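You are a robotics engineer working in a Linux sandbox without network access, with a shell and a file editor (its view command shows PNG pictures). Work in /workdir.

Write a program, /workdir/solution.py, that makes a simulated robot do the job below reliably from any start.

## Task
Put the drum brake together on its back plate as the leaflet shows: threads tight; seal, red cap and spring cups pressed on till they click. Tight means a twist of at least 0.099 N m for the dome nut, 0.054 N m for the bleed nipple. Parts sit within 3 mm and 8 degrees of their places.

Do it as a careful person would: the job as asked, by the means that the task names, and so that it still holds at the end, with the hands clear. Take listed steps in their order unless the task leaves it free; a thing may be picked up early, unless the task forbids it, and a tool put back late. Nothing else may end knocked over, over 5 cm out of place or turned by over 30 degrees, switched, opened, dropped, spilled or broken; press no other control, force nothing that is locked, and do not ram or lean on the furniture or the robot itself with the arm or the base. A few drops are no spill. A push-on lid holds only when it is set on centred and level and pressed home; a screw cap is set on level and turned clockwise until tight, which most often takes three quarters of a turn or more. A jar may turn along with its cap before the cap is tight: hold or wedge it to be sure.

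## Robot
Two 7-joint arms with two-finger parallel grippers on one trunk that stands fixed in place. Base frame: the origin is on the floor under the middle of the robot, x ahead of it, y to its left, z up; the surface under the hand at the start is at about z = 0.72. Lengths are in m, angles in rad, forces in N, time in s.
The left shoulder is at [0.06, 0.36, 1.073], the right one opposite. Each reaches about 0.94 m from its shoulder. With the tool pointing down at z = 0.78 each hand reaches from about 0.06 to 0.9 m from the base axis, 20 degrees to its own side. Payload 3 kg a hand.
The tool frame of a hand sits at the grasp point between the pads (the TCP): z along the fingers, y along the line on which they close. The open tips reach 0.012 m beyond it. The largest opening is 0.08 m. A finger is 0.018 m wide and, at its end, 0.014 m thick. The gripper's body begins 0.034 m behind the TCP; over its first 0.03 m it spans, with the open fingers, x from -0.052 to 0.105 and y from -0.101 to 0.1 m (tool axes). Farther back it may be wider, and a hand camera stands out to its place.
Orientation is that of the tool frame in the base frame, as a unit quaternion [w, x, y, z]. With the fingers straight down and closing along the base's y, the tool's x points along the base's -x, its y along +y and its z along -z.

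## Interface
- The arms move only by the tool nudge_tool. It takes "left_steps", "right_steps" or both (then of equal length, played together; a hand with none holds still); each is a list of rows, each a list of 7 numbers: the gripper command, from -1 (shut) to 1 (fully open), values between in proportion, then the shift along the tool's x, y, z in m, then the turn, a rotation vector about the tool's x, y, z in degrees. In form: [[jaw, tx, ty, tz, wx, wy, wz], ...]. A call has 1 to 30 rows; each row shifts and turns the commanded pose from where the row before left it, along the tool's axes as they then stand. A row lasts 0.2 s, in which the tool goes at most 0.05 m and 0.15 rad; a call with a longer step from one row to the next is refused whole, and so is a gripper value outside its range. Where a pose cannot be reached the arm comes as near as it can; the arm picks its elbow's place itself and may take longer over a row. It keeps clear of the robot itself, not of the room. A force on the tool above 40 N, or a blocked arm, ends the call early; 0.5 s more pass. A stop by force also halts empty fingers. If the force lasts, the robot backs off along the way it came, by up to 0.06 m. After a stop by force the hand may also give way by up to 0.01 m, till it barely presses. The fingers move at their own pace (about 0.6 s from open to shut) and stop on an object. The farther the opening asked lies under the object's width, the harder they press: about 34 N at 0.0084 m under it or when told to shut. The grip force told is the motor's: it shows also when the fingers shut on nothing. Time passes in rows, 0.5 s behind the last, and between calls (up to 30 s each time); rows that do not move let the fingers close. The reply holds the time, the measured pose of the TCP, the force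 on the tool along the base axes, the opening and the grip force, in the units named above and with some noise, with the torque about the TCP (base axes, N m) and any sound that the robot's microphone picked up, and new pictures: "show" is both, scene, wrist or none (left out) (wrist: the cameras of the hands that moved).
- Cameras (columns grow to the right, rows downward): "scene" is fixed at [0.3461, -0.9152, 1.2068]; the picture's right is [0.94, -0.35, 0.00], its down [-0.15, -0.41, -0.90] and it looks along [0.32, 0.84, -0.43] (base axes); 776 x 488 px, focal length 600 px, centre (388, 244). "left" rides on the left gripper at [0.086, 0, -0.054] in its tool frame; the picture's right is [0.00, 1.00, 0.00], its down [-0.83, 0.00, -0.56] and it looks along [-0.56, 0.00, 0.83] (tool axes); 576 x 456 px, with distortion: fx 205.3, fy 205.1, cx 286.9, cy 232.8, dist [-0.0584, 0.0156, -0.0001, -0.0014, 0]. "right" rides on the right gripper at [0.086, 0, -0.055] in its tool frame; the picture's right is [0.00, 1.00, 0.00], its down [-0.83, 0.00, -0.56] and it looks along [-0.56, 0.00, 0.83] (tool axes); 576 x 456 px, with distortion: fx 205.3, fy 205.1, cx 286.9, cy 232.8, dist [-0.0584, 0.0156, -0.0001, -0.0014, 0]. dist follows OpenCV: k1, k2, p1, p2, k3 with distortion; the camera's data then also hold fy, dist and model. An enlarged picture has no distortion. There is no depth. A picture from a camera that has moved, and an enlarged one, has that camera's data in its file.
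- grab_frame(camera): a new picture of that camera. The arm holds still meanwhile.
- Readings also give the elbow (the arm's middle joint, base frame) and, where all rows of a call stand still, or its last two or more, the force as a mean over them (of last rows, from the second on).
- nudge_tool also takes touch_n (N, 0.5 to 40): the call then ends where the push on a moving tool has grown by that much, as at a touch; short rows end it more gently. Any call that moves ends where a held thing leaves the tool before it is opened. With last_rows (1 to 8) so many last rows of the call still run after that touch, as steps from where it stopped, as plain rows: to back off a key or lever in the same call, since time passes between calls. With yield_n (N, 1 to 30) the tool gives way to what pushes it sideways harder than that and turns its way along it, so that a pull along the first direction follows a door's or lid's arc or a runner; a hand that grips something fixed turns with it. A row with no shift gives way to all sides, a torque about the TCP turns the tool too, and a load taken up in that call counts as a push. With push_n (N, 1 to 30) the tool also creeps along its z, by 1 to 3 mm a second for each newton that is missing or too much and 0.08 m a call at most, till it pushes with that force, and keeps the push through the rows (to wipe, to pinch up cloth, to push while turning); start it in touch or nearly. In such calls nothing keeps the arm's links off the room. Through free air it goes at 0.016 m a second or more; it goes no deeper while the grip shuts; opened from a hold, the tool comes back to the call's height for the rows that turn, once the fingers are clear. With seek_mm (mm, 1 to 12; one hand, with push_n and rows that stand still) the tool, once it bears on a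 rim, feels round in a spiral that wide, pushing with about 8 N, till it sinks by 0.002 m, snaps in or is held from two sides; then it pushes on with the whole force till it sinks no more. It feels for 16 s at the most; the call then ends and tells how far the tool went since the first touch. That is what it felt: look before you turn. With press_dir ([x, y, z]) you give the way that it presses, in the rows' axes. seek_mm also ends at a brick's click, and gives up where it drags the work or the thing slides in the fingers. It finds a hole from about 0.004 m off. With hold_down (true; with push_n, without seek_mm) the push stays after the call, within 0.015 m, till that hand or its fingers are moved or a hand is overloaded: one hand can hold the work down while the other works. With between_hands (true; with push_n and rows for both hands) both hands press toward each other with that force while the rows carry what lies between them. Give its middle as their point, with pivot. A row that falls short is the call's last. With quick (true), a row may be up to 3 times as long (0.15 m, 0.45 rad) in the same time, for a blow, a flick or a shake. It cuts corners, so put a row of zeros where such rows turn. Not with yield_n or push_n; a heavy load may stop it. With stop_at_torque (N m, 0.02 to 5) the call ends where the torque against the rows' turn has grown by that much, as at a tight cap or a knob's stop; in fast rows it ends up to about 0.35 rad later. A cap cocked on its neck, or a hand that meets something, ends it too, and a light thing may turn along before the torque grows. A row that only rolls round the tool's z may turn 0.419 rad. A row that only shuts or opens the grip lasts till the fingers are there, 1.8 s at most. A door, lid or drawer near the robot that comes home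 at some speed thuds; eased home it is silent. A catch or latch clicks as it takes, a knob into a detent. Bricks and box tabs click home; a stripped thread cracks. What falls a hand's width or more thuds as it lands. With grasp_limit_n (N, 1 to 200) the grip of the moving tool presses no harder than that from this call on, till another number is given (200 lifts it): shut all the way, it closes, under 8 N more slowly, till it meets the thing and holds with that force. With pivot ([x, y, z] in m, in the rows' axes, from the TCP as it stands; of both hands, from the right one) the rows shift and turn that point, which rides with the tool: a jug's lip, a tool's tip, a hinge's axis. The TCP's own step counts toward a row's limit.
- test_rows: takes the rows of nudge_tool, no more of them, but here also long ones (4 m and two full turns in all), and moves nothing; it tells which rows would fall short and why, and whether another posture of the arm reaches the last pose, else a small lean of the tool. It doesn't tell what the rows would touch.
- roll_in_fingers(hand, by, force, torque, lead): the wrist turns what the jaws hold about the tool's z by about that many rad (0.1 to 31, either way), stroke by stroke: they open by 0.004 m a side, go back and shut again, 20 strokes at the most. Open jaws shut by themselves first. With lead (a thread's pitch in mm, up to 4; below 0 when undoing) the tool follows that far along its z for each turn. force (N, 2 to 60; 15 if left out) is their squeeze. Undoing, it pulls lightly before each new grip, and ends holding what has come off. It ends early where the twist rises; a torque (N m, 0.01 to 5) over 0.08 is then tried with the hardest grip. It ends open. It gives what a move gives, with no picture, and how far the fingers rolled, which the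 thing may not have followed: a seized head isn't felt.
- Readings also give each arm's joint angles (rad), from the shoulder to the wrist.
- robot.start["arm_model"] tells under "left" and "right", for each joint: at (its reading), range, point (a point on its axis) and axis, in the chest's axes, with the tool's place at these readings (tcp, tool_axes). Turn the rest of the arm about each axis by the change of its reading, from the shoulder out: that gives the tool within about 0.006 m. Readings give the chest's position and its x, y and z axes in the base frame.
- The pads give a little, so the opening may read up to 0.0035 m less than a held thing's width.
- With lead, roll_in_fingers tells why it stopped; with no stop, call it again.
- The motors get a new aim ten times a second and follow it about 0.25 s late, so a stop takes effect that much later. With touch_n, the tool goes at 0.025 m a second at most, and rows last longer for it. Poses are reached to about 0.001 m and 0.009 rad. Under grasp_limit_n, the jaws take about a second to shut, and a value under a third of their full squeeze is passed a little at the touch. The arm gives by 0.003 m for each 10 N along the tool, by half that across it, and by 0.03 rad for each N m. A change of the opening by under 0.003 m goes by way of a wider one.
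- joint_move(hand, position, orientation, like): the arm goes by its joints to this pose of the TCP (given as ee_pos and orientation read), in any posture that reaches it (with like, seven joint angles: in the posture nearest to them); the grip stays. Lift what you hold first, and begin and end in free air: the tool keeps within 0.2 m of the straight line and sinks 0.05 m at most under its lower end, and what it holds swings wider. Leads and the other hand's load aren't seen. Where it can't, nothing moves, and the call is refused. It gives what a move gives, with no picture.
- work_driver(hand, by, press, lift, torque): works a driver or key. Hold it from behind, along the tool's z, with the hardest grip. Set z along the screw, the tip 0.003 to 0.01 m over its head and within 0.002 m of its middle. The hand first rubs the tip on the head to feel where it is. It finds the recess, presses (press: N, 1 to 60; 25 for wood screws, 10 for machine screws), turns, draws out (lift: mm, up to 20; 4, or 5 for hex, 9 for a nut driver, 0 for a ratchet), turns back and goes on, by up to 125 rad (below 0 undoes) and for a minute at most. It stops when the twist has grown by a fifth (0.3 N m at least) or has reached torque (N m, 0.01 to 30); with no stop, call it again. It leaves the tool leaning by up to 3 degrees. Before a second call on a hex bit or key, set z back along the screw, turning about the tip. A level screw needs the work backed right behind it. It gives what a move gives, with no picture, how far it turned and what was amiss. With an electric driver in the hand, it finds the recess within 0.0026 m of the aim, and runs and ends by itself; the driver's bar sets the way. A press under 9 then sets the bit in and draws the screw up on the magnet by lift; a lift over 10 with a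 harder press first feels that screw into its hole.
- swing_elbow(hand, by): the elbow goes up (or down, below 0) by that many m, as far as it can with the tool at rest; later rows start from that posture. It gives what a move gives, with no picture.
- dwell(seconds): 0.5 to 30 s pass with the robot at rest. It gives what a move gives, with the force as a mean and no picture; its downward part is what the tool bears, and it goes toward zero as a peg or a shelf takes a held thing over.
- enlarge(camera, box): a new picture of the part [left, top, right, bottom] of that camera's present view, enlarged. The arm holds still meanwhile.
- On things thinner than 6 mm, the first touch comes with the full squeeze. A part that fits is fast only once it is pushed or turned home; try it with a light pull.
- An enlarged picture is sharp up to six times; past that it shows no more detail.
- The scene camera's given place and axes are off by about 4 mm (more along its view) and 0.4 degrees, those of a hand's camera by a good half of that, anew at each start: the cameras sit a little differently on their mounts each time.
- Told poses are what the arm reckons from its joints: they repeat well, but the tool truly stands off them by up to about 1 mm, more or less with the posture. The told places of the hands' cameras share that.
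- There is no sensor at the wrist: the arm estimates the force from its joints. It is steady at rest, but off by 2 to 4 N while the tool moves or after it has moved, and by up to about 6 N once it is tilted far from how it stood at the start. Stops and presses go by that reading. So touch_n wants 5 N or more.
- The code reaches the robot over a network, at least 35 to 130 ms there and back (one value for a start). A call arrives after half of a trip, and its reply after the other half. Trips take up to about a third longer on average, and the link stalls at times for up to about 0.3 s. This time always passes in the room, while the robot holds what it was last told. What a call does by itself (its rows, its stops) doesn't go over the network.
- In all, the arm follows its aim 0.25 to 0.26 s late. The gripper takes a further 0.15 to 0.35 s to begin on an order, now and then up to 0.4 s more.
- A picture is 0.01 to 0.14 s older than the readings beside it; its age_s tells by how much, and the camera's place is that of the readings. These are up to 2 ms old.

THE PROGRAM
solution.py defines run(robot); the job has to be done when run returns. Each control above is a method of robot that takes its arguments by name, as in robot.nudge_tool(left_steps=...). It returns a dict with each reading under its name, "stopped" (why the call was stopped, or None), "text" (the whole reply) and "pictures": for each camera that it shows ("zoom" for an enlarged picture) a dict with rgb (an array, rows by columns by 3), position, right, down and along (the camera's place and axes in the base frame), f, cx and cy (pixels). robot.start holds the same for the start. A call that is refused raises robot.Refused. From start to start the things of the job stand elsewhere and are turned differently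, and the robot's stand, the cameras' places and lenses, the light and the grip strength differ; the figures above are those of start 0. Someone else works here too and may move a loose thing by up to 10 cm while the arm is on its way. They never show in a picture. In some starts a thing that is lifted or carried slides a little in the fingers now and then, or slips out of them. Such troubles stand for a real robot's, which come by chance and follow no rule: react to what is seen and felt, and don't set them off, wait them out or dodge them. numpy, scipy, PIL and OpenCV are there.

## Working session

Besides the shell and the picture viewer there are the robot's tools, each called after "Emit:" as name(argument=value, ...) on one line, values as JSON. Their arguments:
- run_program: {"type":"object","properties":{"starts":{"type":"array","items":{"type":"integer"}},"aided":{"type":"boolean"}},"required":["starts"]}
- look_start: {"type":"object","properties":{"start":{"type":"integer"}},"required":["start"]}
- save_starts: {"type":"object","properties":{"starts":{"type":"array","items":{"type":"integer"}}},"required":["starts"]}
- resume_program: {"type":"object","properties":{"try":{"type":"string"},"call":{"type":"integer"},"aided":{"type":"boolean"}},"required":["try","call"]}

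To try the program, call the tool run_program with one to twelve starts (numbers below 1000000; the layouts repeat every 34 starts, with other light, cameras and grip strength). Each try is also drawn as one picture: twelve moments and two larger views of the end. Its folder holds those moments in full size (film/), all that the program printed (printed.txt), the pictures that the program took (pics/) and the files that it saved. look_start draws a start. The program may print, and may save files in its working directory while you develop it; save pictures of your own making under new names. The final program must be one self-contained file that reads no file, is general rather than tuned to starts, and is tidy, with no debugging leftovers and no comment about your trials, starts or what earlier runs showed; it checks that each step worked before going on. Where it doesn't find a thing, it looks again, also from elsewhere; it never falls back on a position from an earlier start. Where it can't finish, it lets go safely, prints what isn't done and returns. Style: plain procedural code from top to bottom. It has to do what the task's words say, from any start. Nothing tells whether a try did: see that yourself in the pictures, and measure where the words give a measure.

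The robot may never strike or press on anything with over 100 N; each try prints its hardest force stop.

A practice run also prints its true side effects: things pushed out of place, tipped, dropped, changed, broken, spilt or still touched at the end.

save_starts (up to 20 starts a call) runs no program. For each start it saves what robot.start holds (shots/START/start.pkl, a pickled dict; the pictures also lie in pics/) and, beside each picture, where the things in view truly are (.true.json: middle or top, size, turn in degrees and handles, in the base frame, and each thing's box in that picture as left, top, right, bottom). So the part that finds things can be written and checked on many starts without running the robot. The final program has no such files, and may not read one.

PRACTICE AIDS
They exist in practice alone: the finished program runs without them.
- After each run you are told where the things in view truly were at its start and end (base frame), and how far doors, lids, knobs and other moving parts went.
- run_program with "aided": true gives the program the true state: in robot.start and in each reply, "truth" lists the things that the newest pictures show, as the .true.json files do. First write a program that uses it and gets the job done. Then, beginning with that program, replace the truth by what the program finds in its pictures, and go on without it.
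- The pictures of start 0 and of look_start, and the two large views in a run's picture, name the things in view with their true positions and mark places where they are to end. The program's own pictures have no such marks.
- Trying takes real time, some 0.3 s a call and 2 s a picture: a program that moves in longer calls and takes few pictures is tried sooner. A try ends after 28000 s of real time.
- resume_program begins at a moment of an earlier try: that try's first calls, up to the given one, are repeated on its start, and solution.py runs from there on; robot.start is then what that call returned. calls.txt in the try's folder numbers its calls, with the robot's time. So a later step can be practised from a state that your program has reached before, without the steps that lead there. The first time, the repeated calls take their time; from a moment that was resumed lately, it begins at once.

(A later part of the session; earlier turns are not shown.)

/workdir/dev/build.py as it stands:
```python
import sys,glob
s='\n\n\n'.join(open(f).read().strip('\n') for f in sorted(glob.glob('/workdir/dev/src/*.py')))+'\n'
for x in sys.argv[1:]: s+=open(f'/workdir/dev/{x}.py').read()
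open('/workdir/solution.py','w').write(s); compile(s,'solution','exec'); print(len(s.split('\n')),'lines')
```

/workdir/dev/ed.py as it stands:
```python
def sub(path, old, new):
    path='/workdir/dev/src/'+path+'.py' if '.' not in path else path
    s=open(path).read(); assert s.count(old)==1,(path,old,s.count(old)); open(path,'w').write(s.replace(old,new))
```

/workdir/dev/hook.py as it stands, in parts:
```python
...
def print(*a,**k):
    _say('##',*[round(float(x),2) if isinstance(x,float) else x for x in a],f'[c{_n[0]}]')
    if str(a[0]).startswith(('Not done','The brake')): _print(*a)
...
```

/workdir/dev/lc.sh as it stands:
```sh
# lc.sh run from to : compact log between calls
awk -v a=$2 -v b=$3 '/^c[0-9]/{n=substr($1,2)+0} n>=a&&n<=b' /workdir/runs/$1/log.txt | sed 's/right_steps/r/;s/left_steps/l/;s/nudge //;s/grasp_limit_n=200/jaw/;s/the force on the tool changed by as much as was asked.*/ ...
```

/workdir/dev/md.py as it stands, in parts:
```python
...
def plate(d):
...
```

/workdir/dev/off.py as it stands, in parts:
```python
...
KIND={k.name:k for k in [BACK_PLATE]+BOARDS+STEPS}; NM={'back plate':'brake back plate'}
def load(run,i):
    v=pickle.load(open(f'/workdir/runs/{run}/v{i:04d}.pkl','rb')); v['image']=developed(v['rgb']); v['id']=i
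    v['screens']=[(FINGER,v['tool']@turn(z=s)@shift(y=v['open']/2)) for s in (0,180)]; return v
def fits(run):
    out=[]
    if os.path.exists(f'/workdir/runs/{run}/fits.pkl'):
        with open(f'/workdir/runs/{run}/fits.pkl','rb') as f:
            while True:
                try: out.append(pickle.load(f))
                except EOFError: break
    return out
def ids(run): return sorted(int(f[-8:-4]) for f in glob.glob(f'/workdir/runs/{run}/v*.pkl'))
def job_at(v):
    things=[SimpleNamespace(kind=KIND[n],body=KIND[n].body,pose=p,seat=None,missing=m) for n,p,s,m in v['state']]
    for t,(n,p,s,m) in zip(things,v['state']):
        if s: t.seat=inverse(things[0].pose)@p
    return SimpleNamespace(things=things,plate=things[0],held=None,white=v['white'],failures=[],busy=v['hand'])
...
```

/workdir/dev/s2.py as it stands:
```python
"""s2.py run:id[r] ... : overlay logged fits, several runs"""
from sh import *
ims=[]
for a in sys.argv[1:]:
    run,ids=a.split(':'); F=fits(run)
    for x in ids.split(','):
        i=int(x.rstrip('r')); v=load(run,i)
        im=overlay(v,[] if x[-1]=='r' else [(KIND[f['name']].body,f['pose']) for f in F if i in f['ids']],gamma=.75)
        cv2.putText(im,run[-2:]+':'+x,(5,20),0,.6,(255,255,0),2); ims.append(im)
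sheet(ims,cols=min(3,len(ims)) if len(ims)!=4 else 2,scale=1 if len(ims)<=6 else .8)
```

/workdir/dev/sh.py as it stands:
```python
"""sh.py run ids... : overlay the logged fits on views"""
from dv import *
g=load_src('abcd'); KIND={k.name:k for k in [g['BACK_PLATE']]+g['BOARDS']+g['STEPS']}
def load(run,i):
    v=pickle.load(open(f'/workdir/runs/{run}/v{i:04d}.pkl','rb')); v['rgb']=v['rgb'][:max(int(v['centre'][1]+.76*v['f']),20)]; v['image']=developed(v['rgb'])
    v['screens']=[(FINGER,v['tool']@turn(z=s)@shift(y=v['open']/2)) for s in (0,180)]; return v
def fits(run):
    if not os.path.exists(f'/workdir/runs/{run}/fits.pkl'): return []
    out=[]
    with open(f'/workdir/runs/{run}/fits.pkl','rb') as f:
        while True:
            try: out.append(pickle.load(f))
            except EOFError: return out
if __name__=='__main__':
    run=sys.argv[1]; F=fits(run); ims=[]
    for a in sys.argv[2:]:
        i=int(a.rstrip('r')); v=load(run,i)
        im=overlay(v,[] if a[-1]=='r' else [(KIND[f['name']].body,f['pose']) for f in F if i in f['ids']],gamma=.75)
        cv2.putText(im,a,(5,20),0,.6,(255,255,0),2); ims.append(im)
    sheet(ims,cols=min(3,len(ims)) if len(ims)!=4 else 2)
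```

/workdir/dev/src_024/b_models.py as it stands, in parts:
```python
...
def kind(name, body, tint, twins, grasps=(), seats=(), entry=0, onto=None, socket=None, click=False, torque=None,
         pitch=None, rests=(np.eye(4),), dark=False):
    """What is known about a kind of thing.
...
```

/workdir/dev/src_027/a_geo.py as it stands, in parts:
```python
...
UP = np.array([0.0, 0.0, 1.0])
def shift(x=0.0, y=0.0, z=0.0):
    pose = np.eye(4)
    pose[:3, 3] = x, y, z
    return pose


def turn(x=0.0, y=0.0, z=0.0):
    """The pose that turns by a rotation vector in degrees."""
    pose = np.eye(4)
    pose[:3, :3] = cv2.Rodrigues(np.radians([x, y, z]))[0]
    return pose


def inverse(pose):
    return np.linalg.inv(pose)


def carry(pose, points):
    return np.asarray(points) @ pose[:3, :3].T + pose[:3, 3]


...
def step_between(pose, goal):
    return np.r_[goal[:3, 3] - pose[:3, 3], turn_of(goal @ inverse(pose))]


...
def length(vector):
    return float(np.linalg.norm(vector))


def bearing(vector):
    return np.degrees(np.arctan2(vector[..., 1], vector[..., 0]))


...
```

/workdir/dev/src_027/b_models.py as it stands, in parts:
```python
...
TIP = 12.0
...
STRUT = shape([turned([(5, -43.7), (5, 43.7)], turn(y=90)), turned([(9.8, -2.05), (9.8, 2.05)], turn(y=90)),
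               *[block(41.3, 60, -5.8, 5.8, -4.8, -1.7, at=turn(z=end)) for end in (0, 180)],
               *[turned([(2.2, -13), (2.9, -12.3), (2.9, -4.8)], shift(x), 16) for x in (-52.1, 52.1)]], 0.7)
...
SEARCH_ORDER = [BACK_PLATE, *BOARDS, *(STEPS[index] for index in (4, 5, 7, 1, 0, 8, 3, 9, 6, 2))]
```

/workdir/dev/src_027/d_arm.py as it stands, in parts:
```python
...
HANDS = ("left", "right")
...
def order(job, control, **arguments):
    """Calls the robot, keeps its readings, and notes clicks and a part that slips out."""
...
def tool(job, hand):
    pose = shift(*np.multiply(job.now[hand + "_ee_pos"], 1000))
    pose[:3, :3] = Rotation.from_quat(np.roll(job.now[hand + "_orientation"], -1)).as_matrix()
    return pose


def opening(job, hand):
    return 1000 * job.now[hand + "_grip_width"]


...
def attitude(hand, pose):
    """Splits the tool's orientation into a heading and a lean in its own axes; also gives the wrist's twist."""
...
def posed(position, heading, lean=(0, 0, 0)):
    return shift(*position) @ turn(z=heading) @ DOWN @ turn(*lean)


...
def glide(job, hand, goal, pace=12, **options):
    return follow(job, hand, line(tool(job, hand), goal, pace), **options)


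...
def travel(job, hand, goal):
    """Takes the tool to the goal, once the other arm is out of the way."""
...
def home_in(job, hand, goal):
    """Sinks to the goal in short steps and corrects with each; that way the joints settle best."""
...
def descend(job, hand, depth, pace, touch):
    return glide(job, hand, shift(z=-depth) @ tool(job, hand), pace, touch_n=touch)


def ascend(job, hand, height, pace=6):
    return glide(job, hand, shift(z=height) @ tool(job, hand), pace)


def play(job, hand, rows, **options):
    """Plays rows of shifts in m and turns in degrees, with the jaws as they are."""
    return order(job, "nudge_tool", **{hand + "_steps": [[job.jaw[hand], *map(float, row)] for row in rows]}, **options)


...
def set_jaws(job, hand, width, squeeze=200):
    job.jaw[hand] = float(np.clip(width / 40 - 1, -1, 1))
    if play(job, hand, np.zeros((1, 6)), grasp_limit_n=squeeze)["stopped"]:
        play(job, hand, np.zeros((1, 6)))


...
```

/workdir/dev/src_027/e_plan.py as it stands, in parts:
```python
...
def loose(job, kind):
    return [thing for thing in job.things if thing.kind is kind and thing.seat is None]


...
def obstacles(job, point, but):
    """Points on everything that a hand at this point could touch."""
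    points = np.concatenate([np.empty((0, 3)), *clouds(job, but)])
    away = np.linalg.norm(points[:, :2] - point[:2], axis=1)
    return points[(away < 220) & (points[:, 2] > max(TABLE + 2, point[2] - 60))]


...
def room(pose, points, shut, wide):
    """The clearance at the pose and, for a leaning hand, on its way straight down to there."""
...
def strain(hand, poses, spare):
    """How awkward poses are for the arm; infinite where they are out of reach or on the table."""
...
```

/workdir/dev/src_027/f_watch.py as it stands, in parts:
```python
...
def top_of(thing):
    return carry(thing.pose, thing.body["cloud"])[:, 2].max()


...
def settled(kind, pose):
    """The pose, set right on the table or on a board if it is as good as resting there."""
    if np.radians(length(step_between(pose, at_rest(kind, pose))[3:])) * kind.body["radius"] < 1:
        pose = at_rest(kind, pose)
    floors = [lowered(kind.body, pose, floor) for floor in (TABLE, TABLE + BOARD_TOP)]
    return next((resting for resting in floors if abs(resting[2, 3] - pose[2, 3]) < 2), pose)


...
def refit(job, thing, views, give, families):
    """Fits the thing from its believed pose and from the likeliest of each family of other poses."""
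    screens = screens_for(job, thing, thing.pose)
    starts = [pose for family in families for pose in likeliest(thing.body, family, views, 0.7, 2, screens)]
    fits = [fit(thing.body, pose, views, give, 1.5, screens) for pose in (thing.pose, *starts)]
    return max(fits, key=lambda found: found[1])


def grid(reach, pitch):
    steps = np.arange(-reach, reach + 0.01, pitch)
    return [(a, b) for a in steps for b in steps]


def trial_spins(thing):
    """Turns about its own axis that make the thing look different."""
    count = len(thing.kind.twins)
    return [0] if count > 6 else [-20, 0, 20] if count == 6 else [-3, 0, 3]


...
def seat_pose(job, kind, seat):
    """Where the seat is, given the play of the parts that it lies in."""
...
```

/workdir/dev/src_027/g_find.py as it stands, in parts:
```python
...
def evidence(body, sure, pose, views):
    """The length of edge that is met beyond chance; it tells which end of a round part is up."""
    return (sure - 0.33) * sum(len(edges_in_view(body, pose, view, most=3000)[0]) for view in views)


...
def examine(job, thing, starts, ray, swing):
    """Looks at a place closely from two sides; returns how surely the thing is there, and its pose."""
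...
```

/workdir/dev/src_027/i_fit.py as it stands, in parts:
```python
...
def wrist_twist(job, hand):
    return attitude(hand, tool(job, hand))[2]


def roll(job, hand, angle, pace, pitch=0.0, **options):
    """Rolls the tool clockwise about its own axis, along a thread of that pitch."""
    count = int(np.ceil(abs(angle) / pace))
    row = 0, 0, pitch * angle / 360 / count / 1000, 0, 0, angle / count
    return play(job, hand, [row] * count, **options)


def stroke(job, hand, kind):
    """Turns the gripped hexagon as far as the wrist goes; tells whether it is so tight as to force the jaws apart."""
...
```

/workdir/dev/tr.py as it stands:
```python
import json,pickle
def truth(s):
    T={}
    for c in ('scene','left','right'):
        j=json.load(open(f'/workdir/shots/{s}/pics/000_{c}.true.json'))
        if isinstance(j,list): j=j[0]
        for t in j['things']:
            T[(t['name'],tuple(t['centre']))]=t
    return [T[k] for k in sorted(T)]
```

View /workdir/dev/m.png

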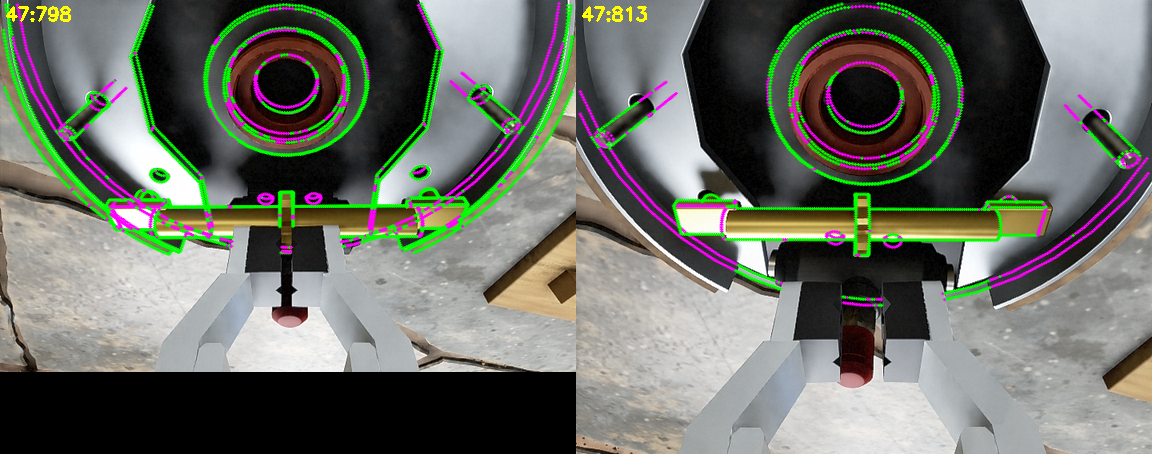

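```bash
cd /workdir/dev; cat > st4.py <<'EOF'
from off import *
import glob
for d in sorted(glob.glob('/workdir/runs/02[247]_start*'))[int(sys.argv[1])::2]:
    run=d.split('/')[-1]
    if run in('027_start106','024_start106'): continue
    S=[f for f in fits(run) if f['by']=='sight_held' and f['name'] in('brake shoe','anchor link','wheel cylinder')]
    for a,b in list(zip(S[::2],S[1::2]))[1::2]:
        v=load(run,a['ids'][0]); T=v['tool']; job=job_at(v); th=min([t for t in job.things if t.kind.name==a['name']],key=lambda t:length((t.pose-a['before'])[:3,3]) if t.seat is None else 999); th.pose=a['before']
        def rel(p):
            s=step_between(a['before'],p); return np.r_[T[:3,:3].T@s[:3],T[:3,:3].T@s[3:]].round(1)
        axes=np.kron(np.eye(2),T[:3,:3]); g=inverse(T)@a['before']
        fam=[[T@shift(x,0,z)@g for x in np.arange(-4,4.1,0.8) for z in np.arange(-3,9,0.6)]]
        p,met=refit(job,th,[v],axes@np.diag(np.square([1.5,0.5,0.7,0.7,4,0.7]))@axes.T,fam)
        s=step_between(b['pose'],p)
        if abs(met-b['met'])>0.025 or length(s[:3])>0.5 or length(s[3:])>0.6 or met<a['met']-0.02: print(run[1:3]+':'+run[9:],a['name'],a['ids'][0],f"along {a['met']:.2f}",rel(a['pose']),f"free {b['met']:.2f}",rel(b['pose']),f"new {met:.2f}",rel(p))
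EOF
python3 st4.py 0 & python3 st4.py 1; wait; sh lc.sh 027_start52 769 800 170
```

```text
27:102 anchor link 568 along 0.72 [-0.1  0.  -0.3  2.   0.2  0.1] free 0.73 [-0.4 -0.  -0.   2.  -0.   0.1] new 0.72 [-0.4 -0.  -0.   1.3  0.   0.2]
22:48 anchor link 483 along 0.64 [-0.   0.1 -0.2 -1.   0.4 -0.2] free 0.69 [-1.3 -0.   0.8 -0.9 -0.4 -0.5] new 0.66 [-1.1  0.   0.7 -0.7 -0.3 -0.4]
c770 t1738 l=1 jaw [531.8 63.3 807.2] F [0.1 0.7 -1.2] w0.0 M0.070 
c771 t1742 l=14 [555.7 -123.6 754.] F [0. -0.2 0.2] w0.0 
c772 t1743 l=2 [555.7 -123.3 752.] F [0.4 0.1 -0.3] w0.0 M0.210 
c773 t1744 l=2 [554.9 -122.6 749.1] F [0.2 0.2 -0.7] w0.0 M0.310 
c774 t1745 l=2 [555.2 -124.2 747.4] F [0. 0.4 -0.6] w0.0 M0.090 
c775 t1747 l=9 touch_n=5 [555.6 -123.7 744.6] F [0.1 0.2 0.1] w0.0 stopped in row 9 (left hand): touch
c776 t1751 l=16 [531.7 -117.4 744.3] F [0.1 0.6 -0.9] w0.0 
c777 t1753 l=7 [531.8 -116.8 764.7] F [-0.1 -0.2 -1.4] w0.0 
c778 t1754 l=1 jaw [531.8 -116.8 764.6] F [-0.1 -0.1 -1.1] w79.6 M0.210 
c779 t1757 l=10 [538.4 -117.9 837.9] F [-0.4 0.6 -1.8] w79.6 
c781 t1761 l=16 [537.9 -118.2 838.1] F [0. 0.5 -0.1] w79.6 
 exam steady spring v[780, 782] sure 0.08 at [541.6 -123.6 724.8] up [-0.17 -0.99 0.01]
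c783 t1768 l=24 [380.3 499.3 1001.6] F [0.5 -0.1 -0.6] w79.6 
c784 t1772 r=16 [464.6 -118. 965.3] F [-0.4 0.5 0.] w23.6 
c786 t1778 r=1 jaw [464.6 -118.3 965.3] F [-0.5 0.6 0.2] w79.6 M0.070 
c787 t1780 r=8 [549.3 -122.3 837.3] F [0.4 -1.5 -0.5] w79.6 
c789 t1784 r=16 [549.2 -123.8 837.8] F [0.8 0. 0.1] w79.6 
 exam steady spring v[788, 790] sure 0.56 at [553.2 -122.8 725.1] up [-0.01 -1. -0.01]
#> found steady spring [553.2 -122.8 726.6] up [0. -1. 0.] [c790]
## restand? steady spring [c790]
## restood False 34s [c790]
## draw_out steady spring [c790]
c791 t1816 r=1 jaw [549.3 -123.7 838.] F [1.3 0.5 0.7] w0.0 M0.000 
c792 t1820 r=16 [554.1 -122.7 754.6] F [0.3 0. 0.8] w0.0 
c793 t1821 r=2 [554.2 -123.1 752.1] F [0.1 0.2 0.4] w0.0 M-0.030 
c794 t1822 r=2 [554. -122.6 749.8] F [0.7 0.3 0.4] w0.0 M-0.020 
c795 t1823 r=2 [553.4 -122.7 747.3] F [0.7 1.3 0.] w0.0 M-0.020 
c796 t1825 r=9 touch_n=5 [553.3 -122.4 744.6] F [-0.5 0.1 -0.1] w0.0 stopped in row 6 (right hand): touch
c797 t1828 r=16 [529.4 -115.8 744.6] F [0.3 -0.7 -0.6] w0.0 
c798 t1830 r=7 [529. -116.2 764.3] F [1.1 0. -0.1] w0.0 
c799 t1832 r=1 jaw [529. -116.1 764.2] F [0.8 0. -0.1] w79.6 M-0.060 
c800 t1839 r=30 [535.2 -117.9 838.9] F [-0.7 -0.2 0.4] w79.6 
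```

```bash
cd /workdir/dev; grep -E '^#> found steady|^#> found dome' ../runs/027_start52/log.txt | cut -c10-75 | tr '\n' ';'; echo; ls ../runs/027_start52/v078*.pkl ../runs/027_start52/v043*.pkl ../runs/027_start52/v04[5-7]*.pkl | tr '\n' ' '; sh lc.sh 027_start52 427 437 150; sh lc.sh 027_start52 456 464 150
```

```text
steady spring [833.8  41.8 726.9] up [0. 0. 1.] [c106];steady spring [ 554.8 -122.6  726.6] up [ 0.11 -0.99 -0.01] [c111];dome nut [ 794.6 -226.8  728.5] up [0. 0. 1.] [c138];dome nut [ 616.6 -111.3  727.1] up [0. 1. 0.] [c145];dome nut [ 616.7 -111.7  727.1] up [0. 1. 0.] [c456];dome nut [ 617.  -111.4  727.1] up [-0.  1.  0.] [c472];steady spring [ 553.2 -122.8  726.6] up [ 0. -1.  0.] [c790];steady spring [ 552.4 -122.7  726.6] up [ 0. -1. -0.] [c816];steady spring [ 552.1 -123.2  726.6] up [ 0.12 -0.99 -0.01] [c838];steady spring [ 550.3 -122.4  726.6] up [0. 1. 0.] [c859];steady spring [ 547.3 -122.3  726.6] up [-0.26 -0.97  0.  ] [c881];steady spring [ 547.6 -121.6  726.6] up [-0. -1.  0.] [c904];steady spring [ 547.6 -121.7  726.6] up [ 0.26 -0.97  0.  ] [c913];steady spring [ 547.2 -122.6  726.6] up [-0. -1.  0.] [c939];steady spring [ 549.  -123.   726.6] up [0. 1. 0.] [c965];steady spring [ 548.9 -123.2  726.6] up [-0. -1.  0.] [c992];steady spring [ 548.4 -123.1  726.6] up [0. 1. 0.] [c1019];steady spring [ 547.5 -122.6  726.6] up [-0.26 -0.97  0.  ] [c1045;steady spring [ 546.7 -123.1  726.5] up [-0.14 -0.99 -0.01] [c1071;steady spring [ 547.2 -122.6  726.6] up [-0.15 -0.99 -0.01] [c1080;steady spring [ 546.1 -122.6  726.6] up [ 0.11 -0.99 -0.01] [c1106;steady spring [ 545.4 -122.7  726.6] up [-0.26  0.97 -0.  ] [c1167;steady spring [ 544.9 -122.6  726.6] up [0. 1. 0.] [c1193];steady spring [ 544.4 -122.4  726.6] up [-0.26 -0.97  0.  ] [c1219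;steady spring [ 543.8 -122.1  726.6] up [-0.26 -0.97  0.  ] [c1245;steady spring [ 544.1 -122.4  726.5] up [-0.12  0.99  0.  ] [c1278;steady spring [ 543.9 -122.3  726.6] up [-0.26  0.97  0.  ] [c1287;steady spring [ 543.7 -122.2  726.6] up [0. 1. 0.] [c1313];steady spring [ 542.  -121.6  726.6] up [-0.26 -0.97  0.  ] [c1339;steady spring [ 541.7 -122.3  726.6] up [0. 1. 0.] [c1365];steady spring [ 541.6 -123.1  726.6] up [-0.  1.  0.] [c1391];steady spring [ 541.5 -122.9  726.6] up [ 0.  1. -0.] [c1452];steady spring [ 537.  -121.9  726.6] up [-0.5  -0.87  0.  ] [c1468;steady spring [ 536.5 -121.9  726.5] up [-0.39 -0.92  0.  ] [c1477;steady spring [ 535.2 -122.1  726.6] up [-0.  1.  0.] [c1507];steady spring [ 472.8 -137.   726.9] up [-0.  0.  1.] [c1589];
../runs/027_start52/v0433.pkl ../runs/027_start52/v0453.pkl ../runs/027_start52/v0456.pkl ../runs/027_start52/v0460.pkl ../runs/027_start52/v0469.pkl ../runs/027_start52/v0472.pkl ../runs/027_start52/v0477.pkl ../runs/027_start52/v0780.pkl ../runs/027_start52/v0782.pkl ../runs/027_start52/v0785.pkl ../runs/027_start52/v0788.pkl c428 t1047 l=1 jaw [380.5 500.1 1000.5] F [-1.1 0.1 -1.1] w23.6 M0.130 
c429 t1054 r=30 [475.8 -261.6 919.9] F [-0.1 2.1 -0.6] w27.6 
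c430 t1060 r=28 [380.6 -499. 1000.6] F [-1. 0.1 -0.9] w27.6 
c431 t1061 swing by=0.3 [380.7 -498.7 1000.6] F [0.2 -0.2 -0.9] w27.6 M-0.110 right hand out of reach, approached as far as the arm can: row 1
c432 t1068 l=29 [617.9 -110.1 754.2] F [-0.2 0.8 -1.3] w23.6 
 fit dome nut v[433] sight met 0.76 step [-0.65 0.01 -0.94 0.37 -0.09 0.35] at [615.98 -111.27 726.12]
c434 t1069 l=3 [615.9 -110.2 751.5] F [-0.5 0.5 -1.9] w23.6 
c435 t1070 l=2 [616.8 -110. 749.4] F [-0.4 0.6 -0.9] w23.6 M0.190 
c436 t1072 l=6 touch_n=8 [617.8 -110.2 740.5] F [0. 0.2 -0.4] w23.6 stopped in row 6 (left hand): touch
## Setback: the fingers met something on their way to the dome nut. [c436]
c437 t1073 l=1 jaw [616.3 -110. 740.5] F [-0.7 0.1 -0.8] w29.6 M-0.010 
c457 t1138 r=1 jaw [605.8 -115.9 838.7] F [0.2 -0.5 -0.9] w23.4 M-0.080 
c458 t1141 r=10 [617.3 -108.9 754.6] F [-1.5 -0.2 -0.2] w23.4 
c459 t1142 swing by=0.3 [617.5 -109.1 754.8] F [-1.1 0.2 -0.7] w23.4 M-0.050 right hand out of reach, approached as far as the arm can: row 1
 fit dome nut v[460] sight met 0.52 step [0.4 0.6 0.06 -0.34 0.05 1.15] at [617.08 -111.08 727.12]
c461 t1143 r=2 [618.2 -107.6 752.7] F [-0.2 -0.3 -0.3] w23.4 M-0.090 
c462 t1144 r=2 [618. -108.8 750.2] F [0.5 0.4 -0.6] w23.4 M-0.140 
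c463 t1146 r=7 touch_n=8 [618. -108.2 739.8] F [-1.2 -0.9 -0.2] w23.2 stopped in row 7 (right hand): touch
## Setback: the fingers met something on their way to the dome nut. [c463]
c464 t1147 r=1 jaw [618. -108.1 739.9] F [-1. -0.8 -0.3] w29.2 M-0.030 
```

```bash
cd /workdir/dev; python3 s2.py 027_start52:433,460,788,790
```

```text
(no output)
```

View /workdir/dev/m.png

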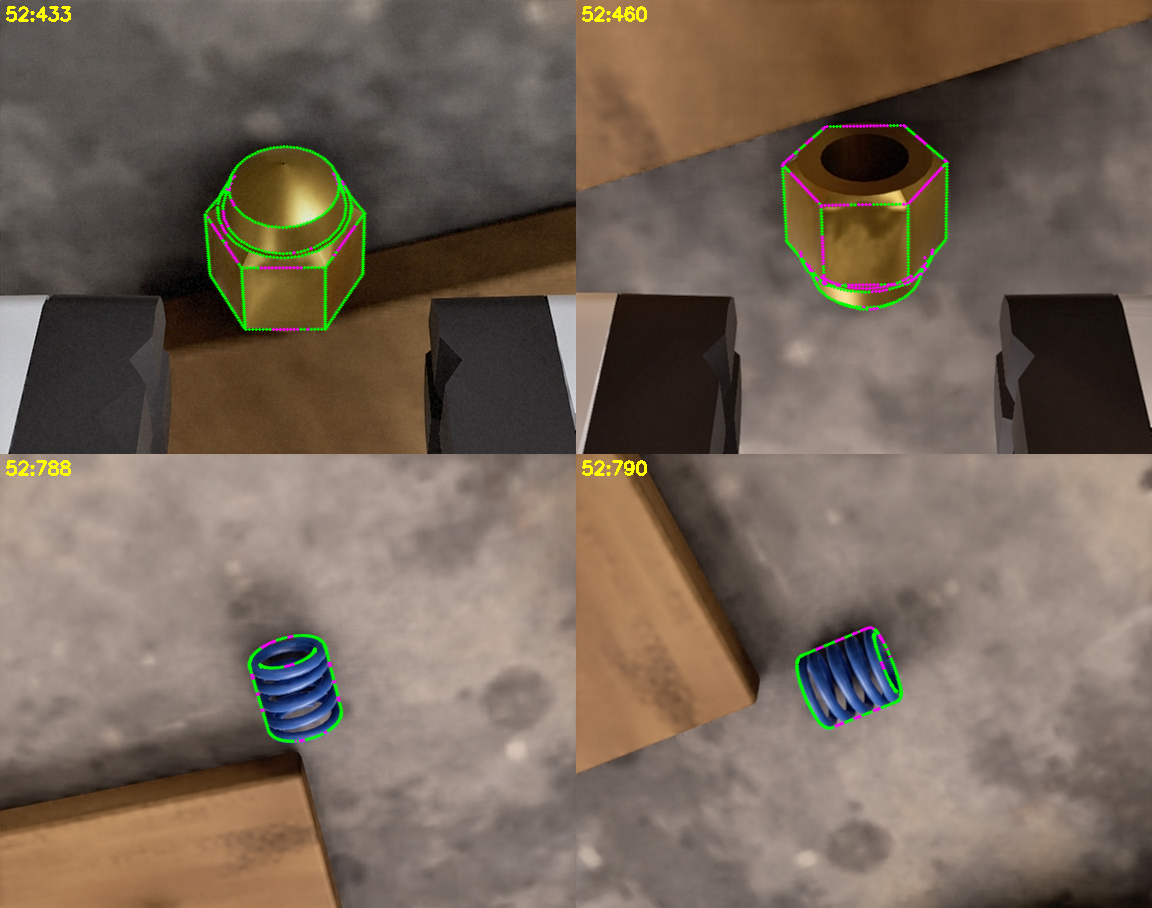

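```bash
cd /workdir/dev; python3 - <<'EOF'
from ed import sub
sub('i_fit','''def stroke(job, hand, kind):
    """Turns the gripped hexagon as far as the wrist goes; tells whether it is so tight as to force the jaws apart."""
    least, small_steps = opening(job, hand), 0
    for _ in range(40):
        if small_steps:
            roll(job, hand, 7, 3.5)
            small_steps -= 1
        elif wrist_twist(job, hand) > -70:
            reply = roll(job, hand, wrist_twist(job, hand) + 85, 8, kind.pitch, stop_at_torque=1.6 * kind.torque)
            small_steps = 4 * bool(reply["stopped"])
        else:
            break
        least = min(least, opening(job, hand))
        if opening(job, hand) > least + 0.5:
            return True
    return False
''','''def stroke(job, hand, kind, step):
    """Turns the gripped hexagon as far as the wrist goes; tells whether it is so tight as to force the jaws apart."""
    least, sweep = opening(job, hand), wrist_twist(job, hand) + 85
    for done in np.arange(0, sweep - 5, step):
        roll(job, hand, min(step, sweep - done), 8, kind.pitch)
        least = min(least, opening(job, hand))
        if opening(job, hand) > least + 0.5:
            return True
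    return False
''')
sub('i_fit','tight = stroke(job, hand, kind)','tight = stroke(job, hand, kind, 78 if to_go - sunk > 2 else 16)')
sub('i_fit','''def roll(job, hand, angle, pace, pitch=0.0, **options):''','''def roll(job, hand, angle, pace, pitch=0.0):''')
sub('i_fit','''    return play(job, hand, [row] * count, **options)''','''    play(job, hand, [row] * count)''')
sub('f_watch','''    """Whether the thing is in line with its seat, and less than this height above it."""
    goal = seat_pose(job, thing.kind, seat)
    step = min((step_between(goal @ twin, thing.pose) for twin in thing.kind.twins), key=lambda step: length(step[3:]))
    askew = length(step[3:5] if len(thing.kind.twins) > 2 else step[3:])
    return length(step[:2]) < 2.6 and -3 < step[2] < height and askew < 7
''','''    """Whether the thing is in line with its seat, and all of it less than this height above its place there."""
    goals = seat_pose(job, thing.kind, seat) @ np.array(thing.kind.twins)
    goal = min(goals, key=lambda goal: length(step_between(goal, thing.pose)[3:]))
    step, rise = step_between(goal, thing.pose), carry(thing.pose - goal, thing.body["points"])[:, 2].max()
    askew = length(step[3:5] if len(thing.kind.twins) > 2 else step[3:])
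    return length(step[:2]) < 2.6 and step[2] > -3 and rise < height + 0.5 and askew < 7
''')
sub('f_watch','''    families = [[shift(x, y) @ pose @ turn(z=spin) for x, y in grid(3, 1)]
                for pose in (thing.pose, job.plate.pose @ on_plate) for spin in trial_spins(thing)]
''','''    poses = [pose @ turn(z=spin) for pose in (thing.pose, job.plate.pose @ on_plate) for spin in trial_spins(thing)]
    if thing.body is STRUT:
        poses += [shift(z=2) @ pose @ turn(y=slope) for pose in poses[3:] for slope in (-4.5, 4.5)]
    families = [[shift(x, y) @ pose for x, y in grid(3, 1)] for pose in poses]
''')
sub('f_watch','''    A thing slides along the fingers, and the camera judges depth poorly, so a shift across them needs good evidence.
''','''    A thing slides along the fingers, and the camera judges the depth of a small one poorly, so a shift across them
    needs good evidence.
''')
sub('f_watch','''    axes = np.kron(np.eye(2), here[:3, :3])
''','''    axes, large = np.kron(np.eye(2), here[:3, :3]), thing.body["radius"] > 30
''')
sub('f_watch','''        spread = axes @ np.diag(np.square([give, 0.5, 0.7, 2, 4, 4])) @ axes.T
        fits.append(refit(job, thing, [view], spread, families))
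''','''        spread = [give, 0.5, 0.7, 0.7, 4, 0.7] if large else [give, 0.5, 0.7, 2, 4, 4]
        fits.append(refit(job, thing, [view], axes @ np.diag(np.square(spread)) @ axes.T, families))
''')
sub('f_watch','''    trusted = met_free > met_along + 0.1 or length''','''    trusted = met_free > met_along + (0 if large else 0.1) or length''')
EOF
cat > exp.py <<'EOF'

def _tr(job,name,near):
    r=order(job,'grab_frame',camera=job.busy); t=[t for t in r['truth'] if t['name']==name]
    if not t: return None
    t=min(t,key=lambda t:length(np.multiply(t['centre'],1000)-near)); return np.multiply(t['centre'],1000).round(1)
def _drag(job,th,label,width,jaw_dir,way_dir,force,dist=24,pace=1.5):
    """jaw_dir, way_dir: degrees from the part's axis"""
    hand='right'; axis=bearing(th.pose[:3,2]) if abs(th.pose[2,2])<.5 else bearing(th.pose[:3,0])
    way=turn(z=axis+way_dir)[:3,0]*dist
    sgn=1 if way[:2]@(np.array([470,-150])-th.pose[:2,3])>0 else -1; way*=sgn
    top=np.r_[th.pose[:2,3],top_of(th)]
    P=min((posed(top+TIP*UP,axis+jaw_dir+90+k) for k in (0,180)),key=lambda p:abs(attitude(hand,p)[2]))
    set_jaws(job,hand,width); travel(job,hand,shift(z=9)@P); home_in(job,hand,shift(z=2)@P); descend(job,hand,6,.7,5)
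    down=(-tool(job,hand)[2,:3]).tolist(); z0=tool(job,hand)[2,3]
    glide(job,hand,shift(*way)@tool(job,hand),pace,push_n=force,press_dir=down); z1=tool(job,hand)[2,3]; F=job.now[hand+'_force']
    ascend(job,hand,8,1); ascend(job,hand,40); set_jaws(job,hand,60)
    before=th.pose[:3,3].copy(); t=_tr(job,th.kind.name,before+way/2)
    print('DRAG',th.kind.name,label,'way',way.round(),'moved',None if t is None else (t-before).round(),'z',round(z0,1),round(z1,1),F)
    if t is not None: th.pose=shift(*(t-before)[:2])@th.pose
    sure,pose=examine(job,th,[th.pose],UP,0); th.pose=settled(th.kind,pose)
def _run(robot):
    name,call='027_start52',152; _n[0]=call
    S=_pk.load(open(f'/workdir/runs/{name}/st{int(call):04d}.pkl','rb')); K={k.name:k for k in SEARCH_ORDER}
    things=[SimpleNamespace(kind=K[n],body=K[n].body,pose=p,seat=s,missing=m) for n,p,s,m in S['things']]
    job=SimpleNamespace(robot=robot,now=dict(robot.start),jaw=S['jaw'],busy=S['busy'],held=None,camera=S['camera'],white=S['white'],things=things,plate=things[0],failures=[],clicked=False)
    robot.start['pictures']={h:_pk.load(open(f'/workdir/shots/18/start.pkl','rb'))['pictures'][h] for h in HANDS}
    sp=loose(job,K['steady spring'])[1]; nut=loose(job,K['dome nut'])[1]
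    _drag(job,sp,'shut, jaws and way across',0,90,90,4)
    _drag(job,sp,'straddle, way across',7,90,90,4)
    _drag(job,sp,'shut, jaws along, way across',0,0,90,4)
    _drag(job,sp,'shut, jaws and way along',0,0,0,4)
    _drag(job,sp,'straddle, way along',7,90,0,4)
    _drag(job,nut,'shut, jaws across, way along',0,90,0,4)
    _drag(job,nut,'shut, jaws and way across',0,90,90,4)
    _drag(job,nut,'shut, jaws along, way across',0,0,90,7)
EOF
ls ../runs/027_start52/st01*; python3 build.py hook exp
```

```text
../runs/027_start52/st0152.pkl
../runs/027_start52/st0195.pkl
2064 lines
```

```bash
cd /workdir/dev; cat > t50.py <<'EOF'
from off import *
def why(run,vid,name):
    job=job_at(load(run,vid)); k=KIND[name]
    f=[f for f in fits(run) if f['by']=='find' and f['name']==name and f['call']<=vid][-1]
    th=min([t for t in job.things if t.kind is k and t.seat is None],key=lambda t:length((t.pose-f['pose'])[:3,3])); th.pose=f['pose']; th.missing=False
    print(run,name,'plate frame',(inverse(job.plate.pose)@th.pose)[:3].round(2))
    pts,own=obstacles(job,th.pose[:3,3],th),carry(th.pose,th.body['cloud']); out=[]
    for hand in HANDS:
        for tw in k.twins:
            for g in k.grasps:
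                p=th.pose@tw@g.pose; s=strain(hand,p,8)
                if s<np.inf: out.append((round(room(p,pts,g.width,g.width+4.5),1),round(float(s),1),hand,g.width,attitude(hand,p)[1].round()))
    print(len(out),sorted(out,key=lambda o:-o[0])[:3])
    return job,th
if __name__=='__main__':
    why('027_start106',211,'wheel cylinder'); why('027_start110',252,'wheel cylinder'); why('027_start106',1249,'anchor link'); why('027_start110',924,'dome nut')
EOF
(python3 t50.py > t50.txt 2>&1 &)
```

```text
(no output)
```

Emit:
resume_program(try="027_start52", call=152, aided=true)

```text
start 52: the program ran to its end; ended at 883 s after 155 calls; force stops 0; side effects: none; picture: runs/028_start52/film.png
truly, at the start (base frame, m): brake back plate middle [0.545, 0.033, 0.75], turned 24.0 degrees; brake shoe middle [0.655, 0.418, 0.744], turned 90.0 degrees; steady spring middle [0.555, -0.123, 0.726], turned 89.0 degrees; brake shoe middle [0.655, 0.272, 0.745], turned -141.0 degrees; steady spring middle [0.834, 0.042, 0.727], turned 84.0 degrees; adjuster strut middle [0.755, 0.106, 0.731], turned 163.0 degrees; anchor link middle [0.655, -0.333, 0.741], turned -90.0 degrees; wheel cylinder middle [0.517, -0.316, 0.742], turned 52.0 degrees; dome nut middle [0.616, -0.112, 0.727], turned 161.0 degrees; spring cup middle [0.595, -0.281, 0.739], turned -90.0 degrees; dome nut middle [0.795, -0.226, 0.728], turned 100.0 degrees; spring cup middle [0.595, -0.343, 0.739], turned -90.0 degrees; bleed nipple middle [0.621, -0.174, 0.74], turned 97.0 degrees; dust cap middle [0.747, 0.002, 0.727], turned -118.0 degrees; hub seal middle [0.715, -0.249, 0.735], turned 170.0 degrees; spring board middle [0.655, -0.25, 0.729], turned -90.0 degrees
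truly, at the end (base frame, m): brake back plate middle [0.545, 0.033, 0.75], turned 24.0 degrees; brake shoe middle [0.655, 0.418, 0.744], turned 90.0 degrees; steady spring middle [0.521, -0.158, 0.726], turned -92.0 degrees; brake shoe middle [0.655, 0.272, 0.745], turned -141.0 degrees; steady spring middle [0.834, 0.042, 0.727], turned 84.0 degrees; adjuster strut middle [0.755, 0.106, 0.731], turned 163.0 degrees; anchor link middle [0.656, -0.338, 0.741], turned -89.0 degrees; wheel cylinder middle [0.517, -0.316, 0.742], turned 52.0 degrees; dome nut middle [0.573, -0.122, 0.727], turned 0.0 degrees; spring cup middle [0.595, -0.287, 0.739], turned -90.0 degrees; dome nut middle [0.795, -0.226, 0.728], turned 100.0 degrees; spring cup middle [0.596, -0.349, 0.739], turned -90.0 degrees; bleed nipple middle [0.62, -0.18, 0.74], turned 98.0 degrees; dust cap middle [0.747, 0.002, 0.727], turned -118.0 degrees; hub seal middle [0.715, -0.254, 0.735], turned 171.0 degrees; spring board middle [0.655, -0.256, 0.729], turned -89.0 degrees
```

```bash
cd /workdir/dev; grep '^##' ../runs/028_start52/log.txt | cut -c1-200; cat t50.txt
```

```text
## DRAG steady spring shut, jaws and way across way [ -1. -24.   0.] moved [  0. -12.  -1.] z 745.6 745.3 [-1.1, 0.8, 4.4] [c164]
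## DRAG steady spring straddle, way across way [ -1. -24.  -0.] moved [ -2. -11.  -1.] z 744.5 745.5 [-0.1, -0.1, 1.9] [c183]
## DRAG steady spring shut, jaws along, way across way [ -0. -24.   0.] moved [  0. -12.  -1.] z 745.4 745.0 [0.0, -0.6, 3.4] [c203]
## DRAG steady spring shut, jaws and way along way [-24.   1.   0.] moved [-22.   1.  -1.] z 745.3 745.3 [3.1, 0.1, 4.3] [c223]
## DRAG steady spring straddle, way along way [-24.   1.   0.] moved [-13.   2.  -1.] z 743.9 743.6 [1.5, 0.1, 3.3] [c243]
## DRAG dome nut shut, jaws across, way along way [ -8. -23.  -0.] moved [ -6. -11.  -0.] z 746.8 746.6 [0.4, 4.3, 4.6] [c262]
## DRAG dome nut shut, jaws and way across way [-24.   1.   0.] moved [-15.   0.  -0.] z 746.6 746.5 [2.3, -0.3, 4.8] [c281]
## DRAG dome nut shut, jaws along, way across way [-24.   0.   0.] moved [-23.  -0.  -0.] z 746.8 746.6 [3.0, 0.0, 7.2] [c300]
## end cpu 43s sim 883s
027_start106 wheel cylinder plate frame [[ -0.89  -0.46  -0.   -54.09]
 [ -0.46   0.89  -0.   111.69]
 [  0.01  -0.    -1.    20.7 ]]
140 [(np.float64(6.0), 3.9, 'left', 68, array([ 0.,  0., -0.])), (np.float64(6.0), 3.9, 'left', 68, array([ 0.,  0., -0.])), (np.float64(6.0), 4.9, 'left', 68, array([ 0., 10., -0.]))]
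027_start110 wheel cylinder plate frame [[  1.    -0.01  -0.01  56.29]
 [ -0.01  -0.43  -0.9  107.83]
 [  0.01   0.9   -0.43  16.78]]
35 [(np.float64(2.0), 6.3, 'left', 68, array([ 0., 45., -0.])), (np.float64(1.2), 4.1, 'left', 68, array([ 0., 35., -0.])), (np.float64(0.5), 2.6, 'left', 68, array([ 0., 25., -0.]))]
027_start106 anchor link plate frame [[  0.92  -0.22   0.32 -12.5 ]
 [  0.28   0.95  -0.16  38.87]
 [ -0.27   0.24   0.93  31.93]]
240 [(np.float64(0.0), 7.5, 'left', 22, array([-14., -34.,   0.])), (np.float64(0.0), 7.6, 'left', 22, array([-14., -34.,   0.])), (np.float64(0.0), 7.6, 'left', 22, array([-14., -34.,   0.]))]
027_start110 dome nut plate frame [[ 0.13  0.23  0.97 61.62]
 [ 0.99  0.02 -0.14 34.62]
 [-0.05  0.97 -0.22 49.81]]
1644 [(np.float64(0.0), 10.4, 'left', 17, array([ 13., -13.,   0.])), (np.float64(0.0), 9.2, 'left', 17, array([13., -3.,  0.])), (np.float64(0.0), 9.5, 'left', 17, array([13.,  7., -0.]))]
```

```bash
cd /workdir/dev; grep -E '^   exam (wheel|anchor|dome)' ../runs/027_start106/log.txt | awk '{print $3,$4,$5,$7,$9,$10,$11,$12}' | sed -n '1,3p;30,42p' | cut -c1-90; grep -E '^   exam dome' ../runs/027_start110/log.txt | cut -c8-100 | sed -n '1,16p'; ls ../runs/027_start106/v2[12][0-9][0-9].pkl | sed 's/.*\/v//;s/.pkl//' | tr '\n' ' '; sh lc.sh 027_start106 2215 2222 150
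```

```text
link v[76, 78] 0.84 [ 605.1 -433. 740.8]
cylinder v[92, 95] 0.72 [ 458.2 -363.1 741.7]
nut v[141, 144] 0.62 [ 790.9 -440.7 729.3]
cylinder v[571, 574] 0.65 [ 564. -167.7 741.8]
cylinder v[587, 590] 0.64 [ 564.1 -167.7 742.6]
cylinder v[603, 606] 0.64 [ 564. -167.9 742.2]
cylinder v[619, 622] 0.65 [ 563.9 -167.8 742.
link v[1239, 1242] 0.29 [492.8 0.5 759.9] up
link v[1247, 1249] 0.83 [515.7 -99.9 753.5] up
link v[1260, 1262] 0.34 [ 505.1 -104.4 749.6]
link v[1267, 1269] 0.36 [ 511.9 -106. 732.9]
link v[1272, 1274] 0.50 [572.3 -14.9 761.8] up
link v[1277, 1279] 0.36 [ 572.2 -214. 754.
link v[1292, 1294] 0.25 [505.4 -99.1 731.5] up
link v[1297, 1299] 0.35 [712.2 3.2 746.8] up
link v[1302, 1304] 0.84 [ 505.8 -104.8 744.
 dome nut v[139, 142] sure 0.66 at [572.4 -82.9 738. ] up [0. 0. 1.] 3.4s
 dome nut v[146, 149] sure 0.61 at [ 649.9 -176.9  738.5] up [-0.01 -0.    1.  ] 13.7s
 dome nut v[723, 725] sure 0.08 at [567.2 -83.5 737. ] up [-0.    0.06  1.  ] 3.3s
 dome nut v[731, 733] sure 0.37 at [571.6 -42.9 730.1] up [0.06 0.93 0.35] 14.4s
 dome nut v[736, 738] sure 0.05 at [665.8 -69.1 752.2] up [0.23 0.96 0.16] 7.3s
 dome nut v[741, 743] sure 0.00 at [ 650.1 -176.9  730.4] up [0.22 0.03 0.98] 7.5s
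 dome nut v[758, 760] sure 0.38 at [571.6 -42.5 729.5] up [0.01 0.92 0.38] 13.2s
 dome nut v[763, 765] sure 0.42 at [571.7 -42.5 729. ] up [ 0.01 -0.92  0.38] 13.6s
 dome nut v[768, 770] sure 0.00 at [ 664.9 -193.9  729.7] up [ 0.07 -0.08  0.99] 7.8s
 dome nut v[776, 779] sure -0.00 at [580.1 147.  717.3] up [ 0.12 -0.1   0.99] 7.6s
 dome nut v[818, 820] sure 0.28 at [569.  -70.3 766.8] up [ 0.02  0.99 -0.17] 14.5s
 dome nut v[824, 826] sure -0.00 at [ 945.4 -280.9  725.2] up [ 0.19 -0.04  0.98] 7.9s
 dome nut v[829, 831] sure 0.25 at [ 511.5 -309.8  745.1] up [-0.13  0.96 -0.24] 13.0s
 dome nut v[834, 836] sure 0.42 at [571.7 -42.9 729.2] up [ 0.01 -0.94  0.35] 14.5s
 dome nut v[839, 841] sure 0.44 at [571.6 -42.9 729.6] up [0.   0.94 0.35] 13.9s
 dome nut v[855, 857] sure 0.52 at [571.8 -36.2 727.3] up [ 0.02 -0.92 -0.39] 6.8s
2103 2110 2116 2118 2119 2128 2129 2187 2188 2192 2198 2205 2207 2210 2213 2215 2220 2227 2230 2235 2238 2245 2248 2253 2261 2264 2270 2275 2281 2289 2291 2295 2299 c2216 t5713 l=1 jaw [379.8 500. 999.9] F [0. -1.4 -1.3] w26.0 M0.090 hardest press of base, trunk or arm so far: 46 N | stops so far: 2
c2217 t5717 r=17 [380.4 -500.5 999.4] F [2.5 0.2 0.1] w79.7 hardest press of base, trunk or arm so far: 46 N | stops so far: 2
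c2218 t5719 swing by=0.3 [380.8 -500. 999.4] F [1.7 -1.3 3.2] w79.7 M0.120 right hand out of reach, approached as far as the arm can: row 1 | hardest 
c2219 t5725 l=28 [582. -151.7 756.4] F [0.4 -0.2 -1.1] w26.0 hardest press of base, trunk or arm so far: 46 N | stops so far: 2
 fit dome nut v[2220] sight met 0.00 step [-3.47 2.84 -0.18 0.01 0. -2.16] at [578.59 -148.65 728.32]
## Setback: the dome nut is not where it should be. [c2220]
c2221 t5726 l=1 jaw [581.8 -151.5 756.] F [0.7 0. -1.] w32.0 M0.000 hardest press of base, trunk or arm so far: 46 N | stops so far: 2
c2222 t5728 l=7 [582.5 -151.6 795.5] F [0. 0.4 -0.6] w32.0 hardest press of base, trunk or arm so far: 46 N | stops so far: 2
```

```bash
cd /workdir/dev; python3 - <<'EOF'
from off import *
L=[]
for run,c in ('027_start106',211),('027_start106',1249),('027_start106',1964),('027_start106',2215),('027_start110',924),('027_start110',2132):
    L.append(run+':'+str(max(i for i in ids(run) if i<=c)))
os.system('python3 s2.py '+' '.join(L))
EOF
```

```text
(no output)
```

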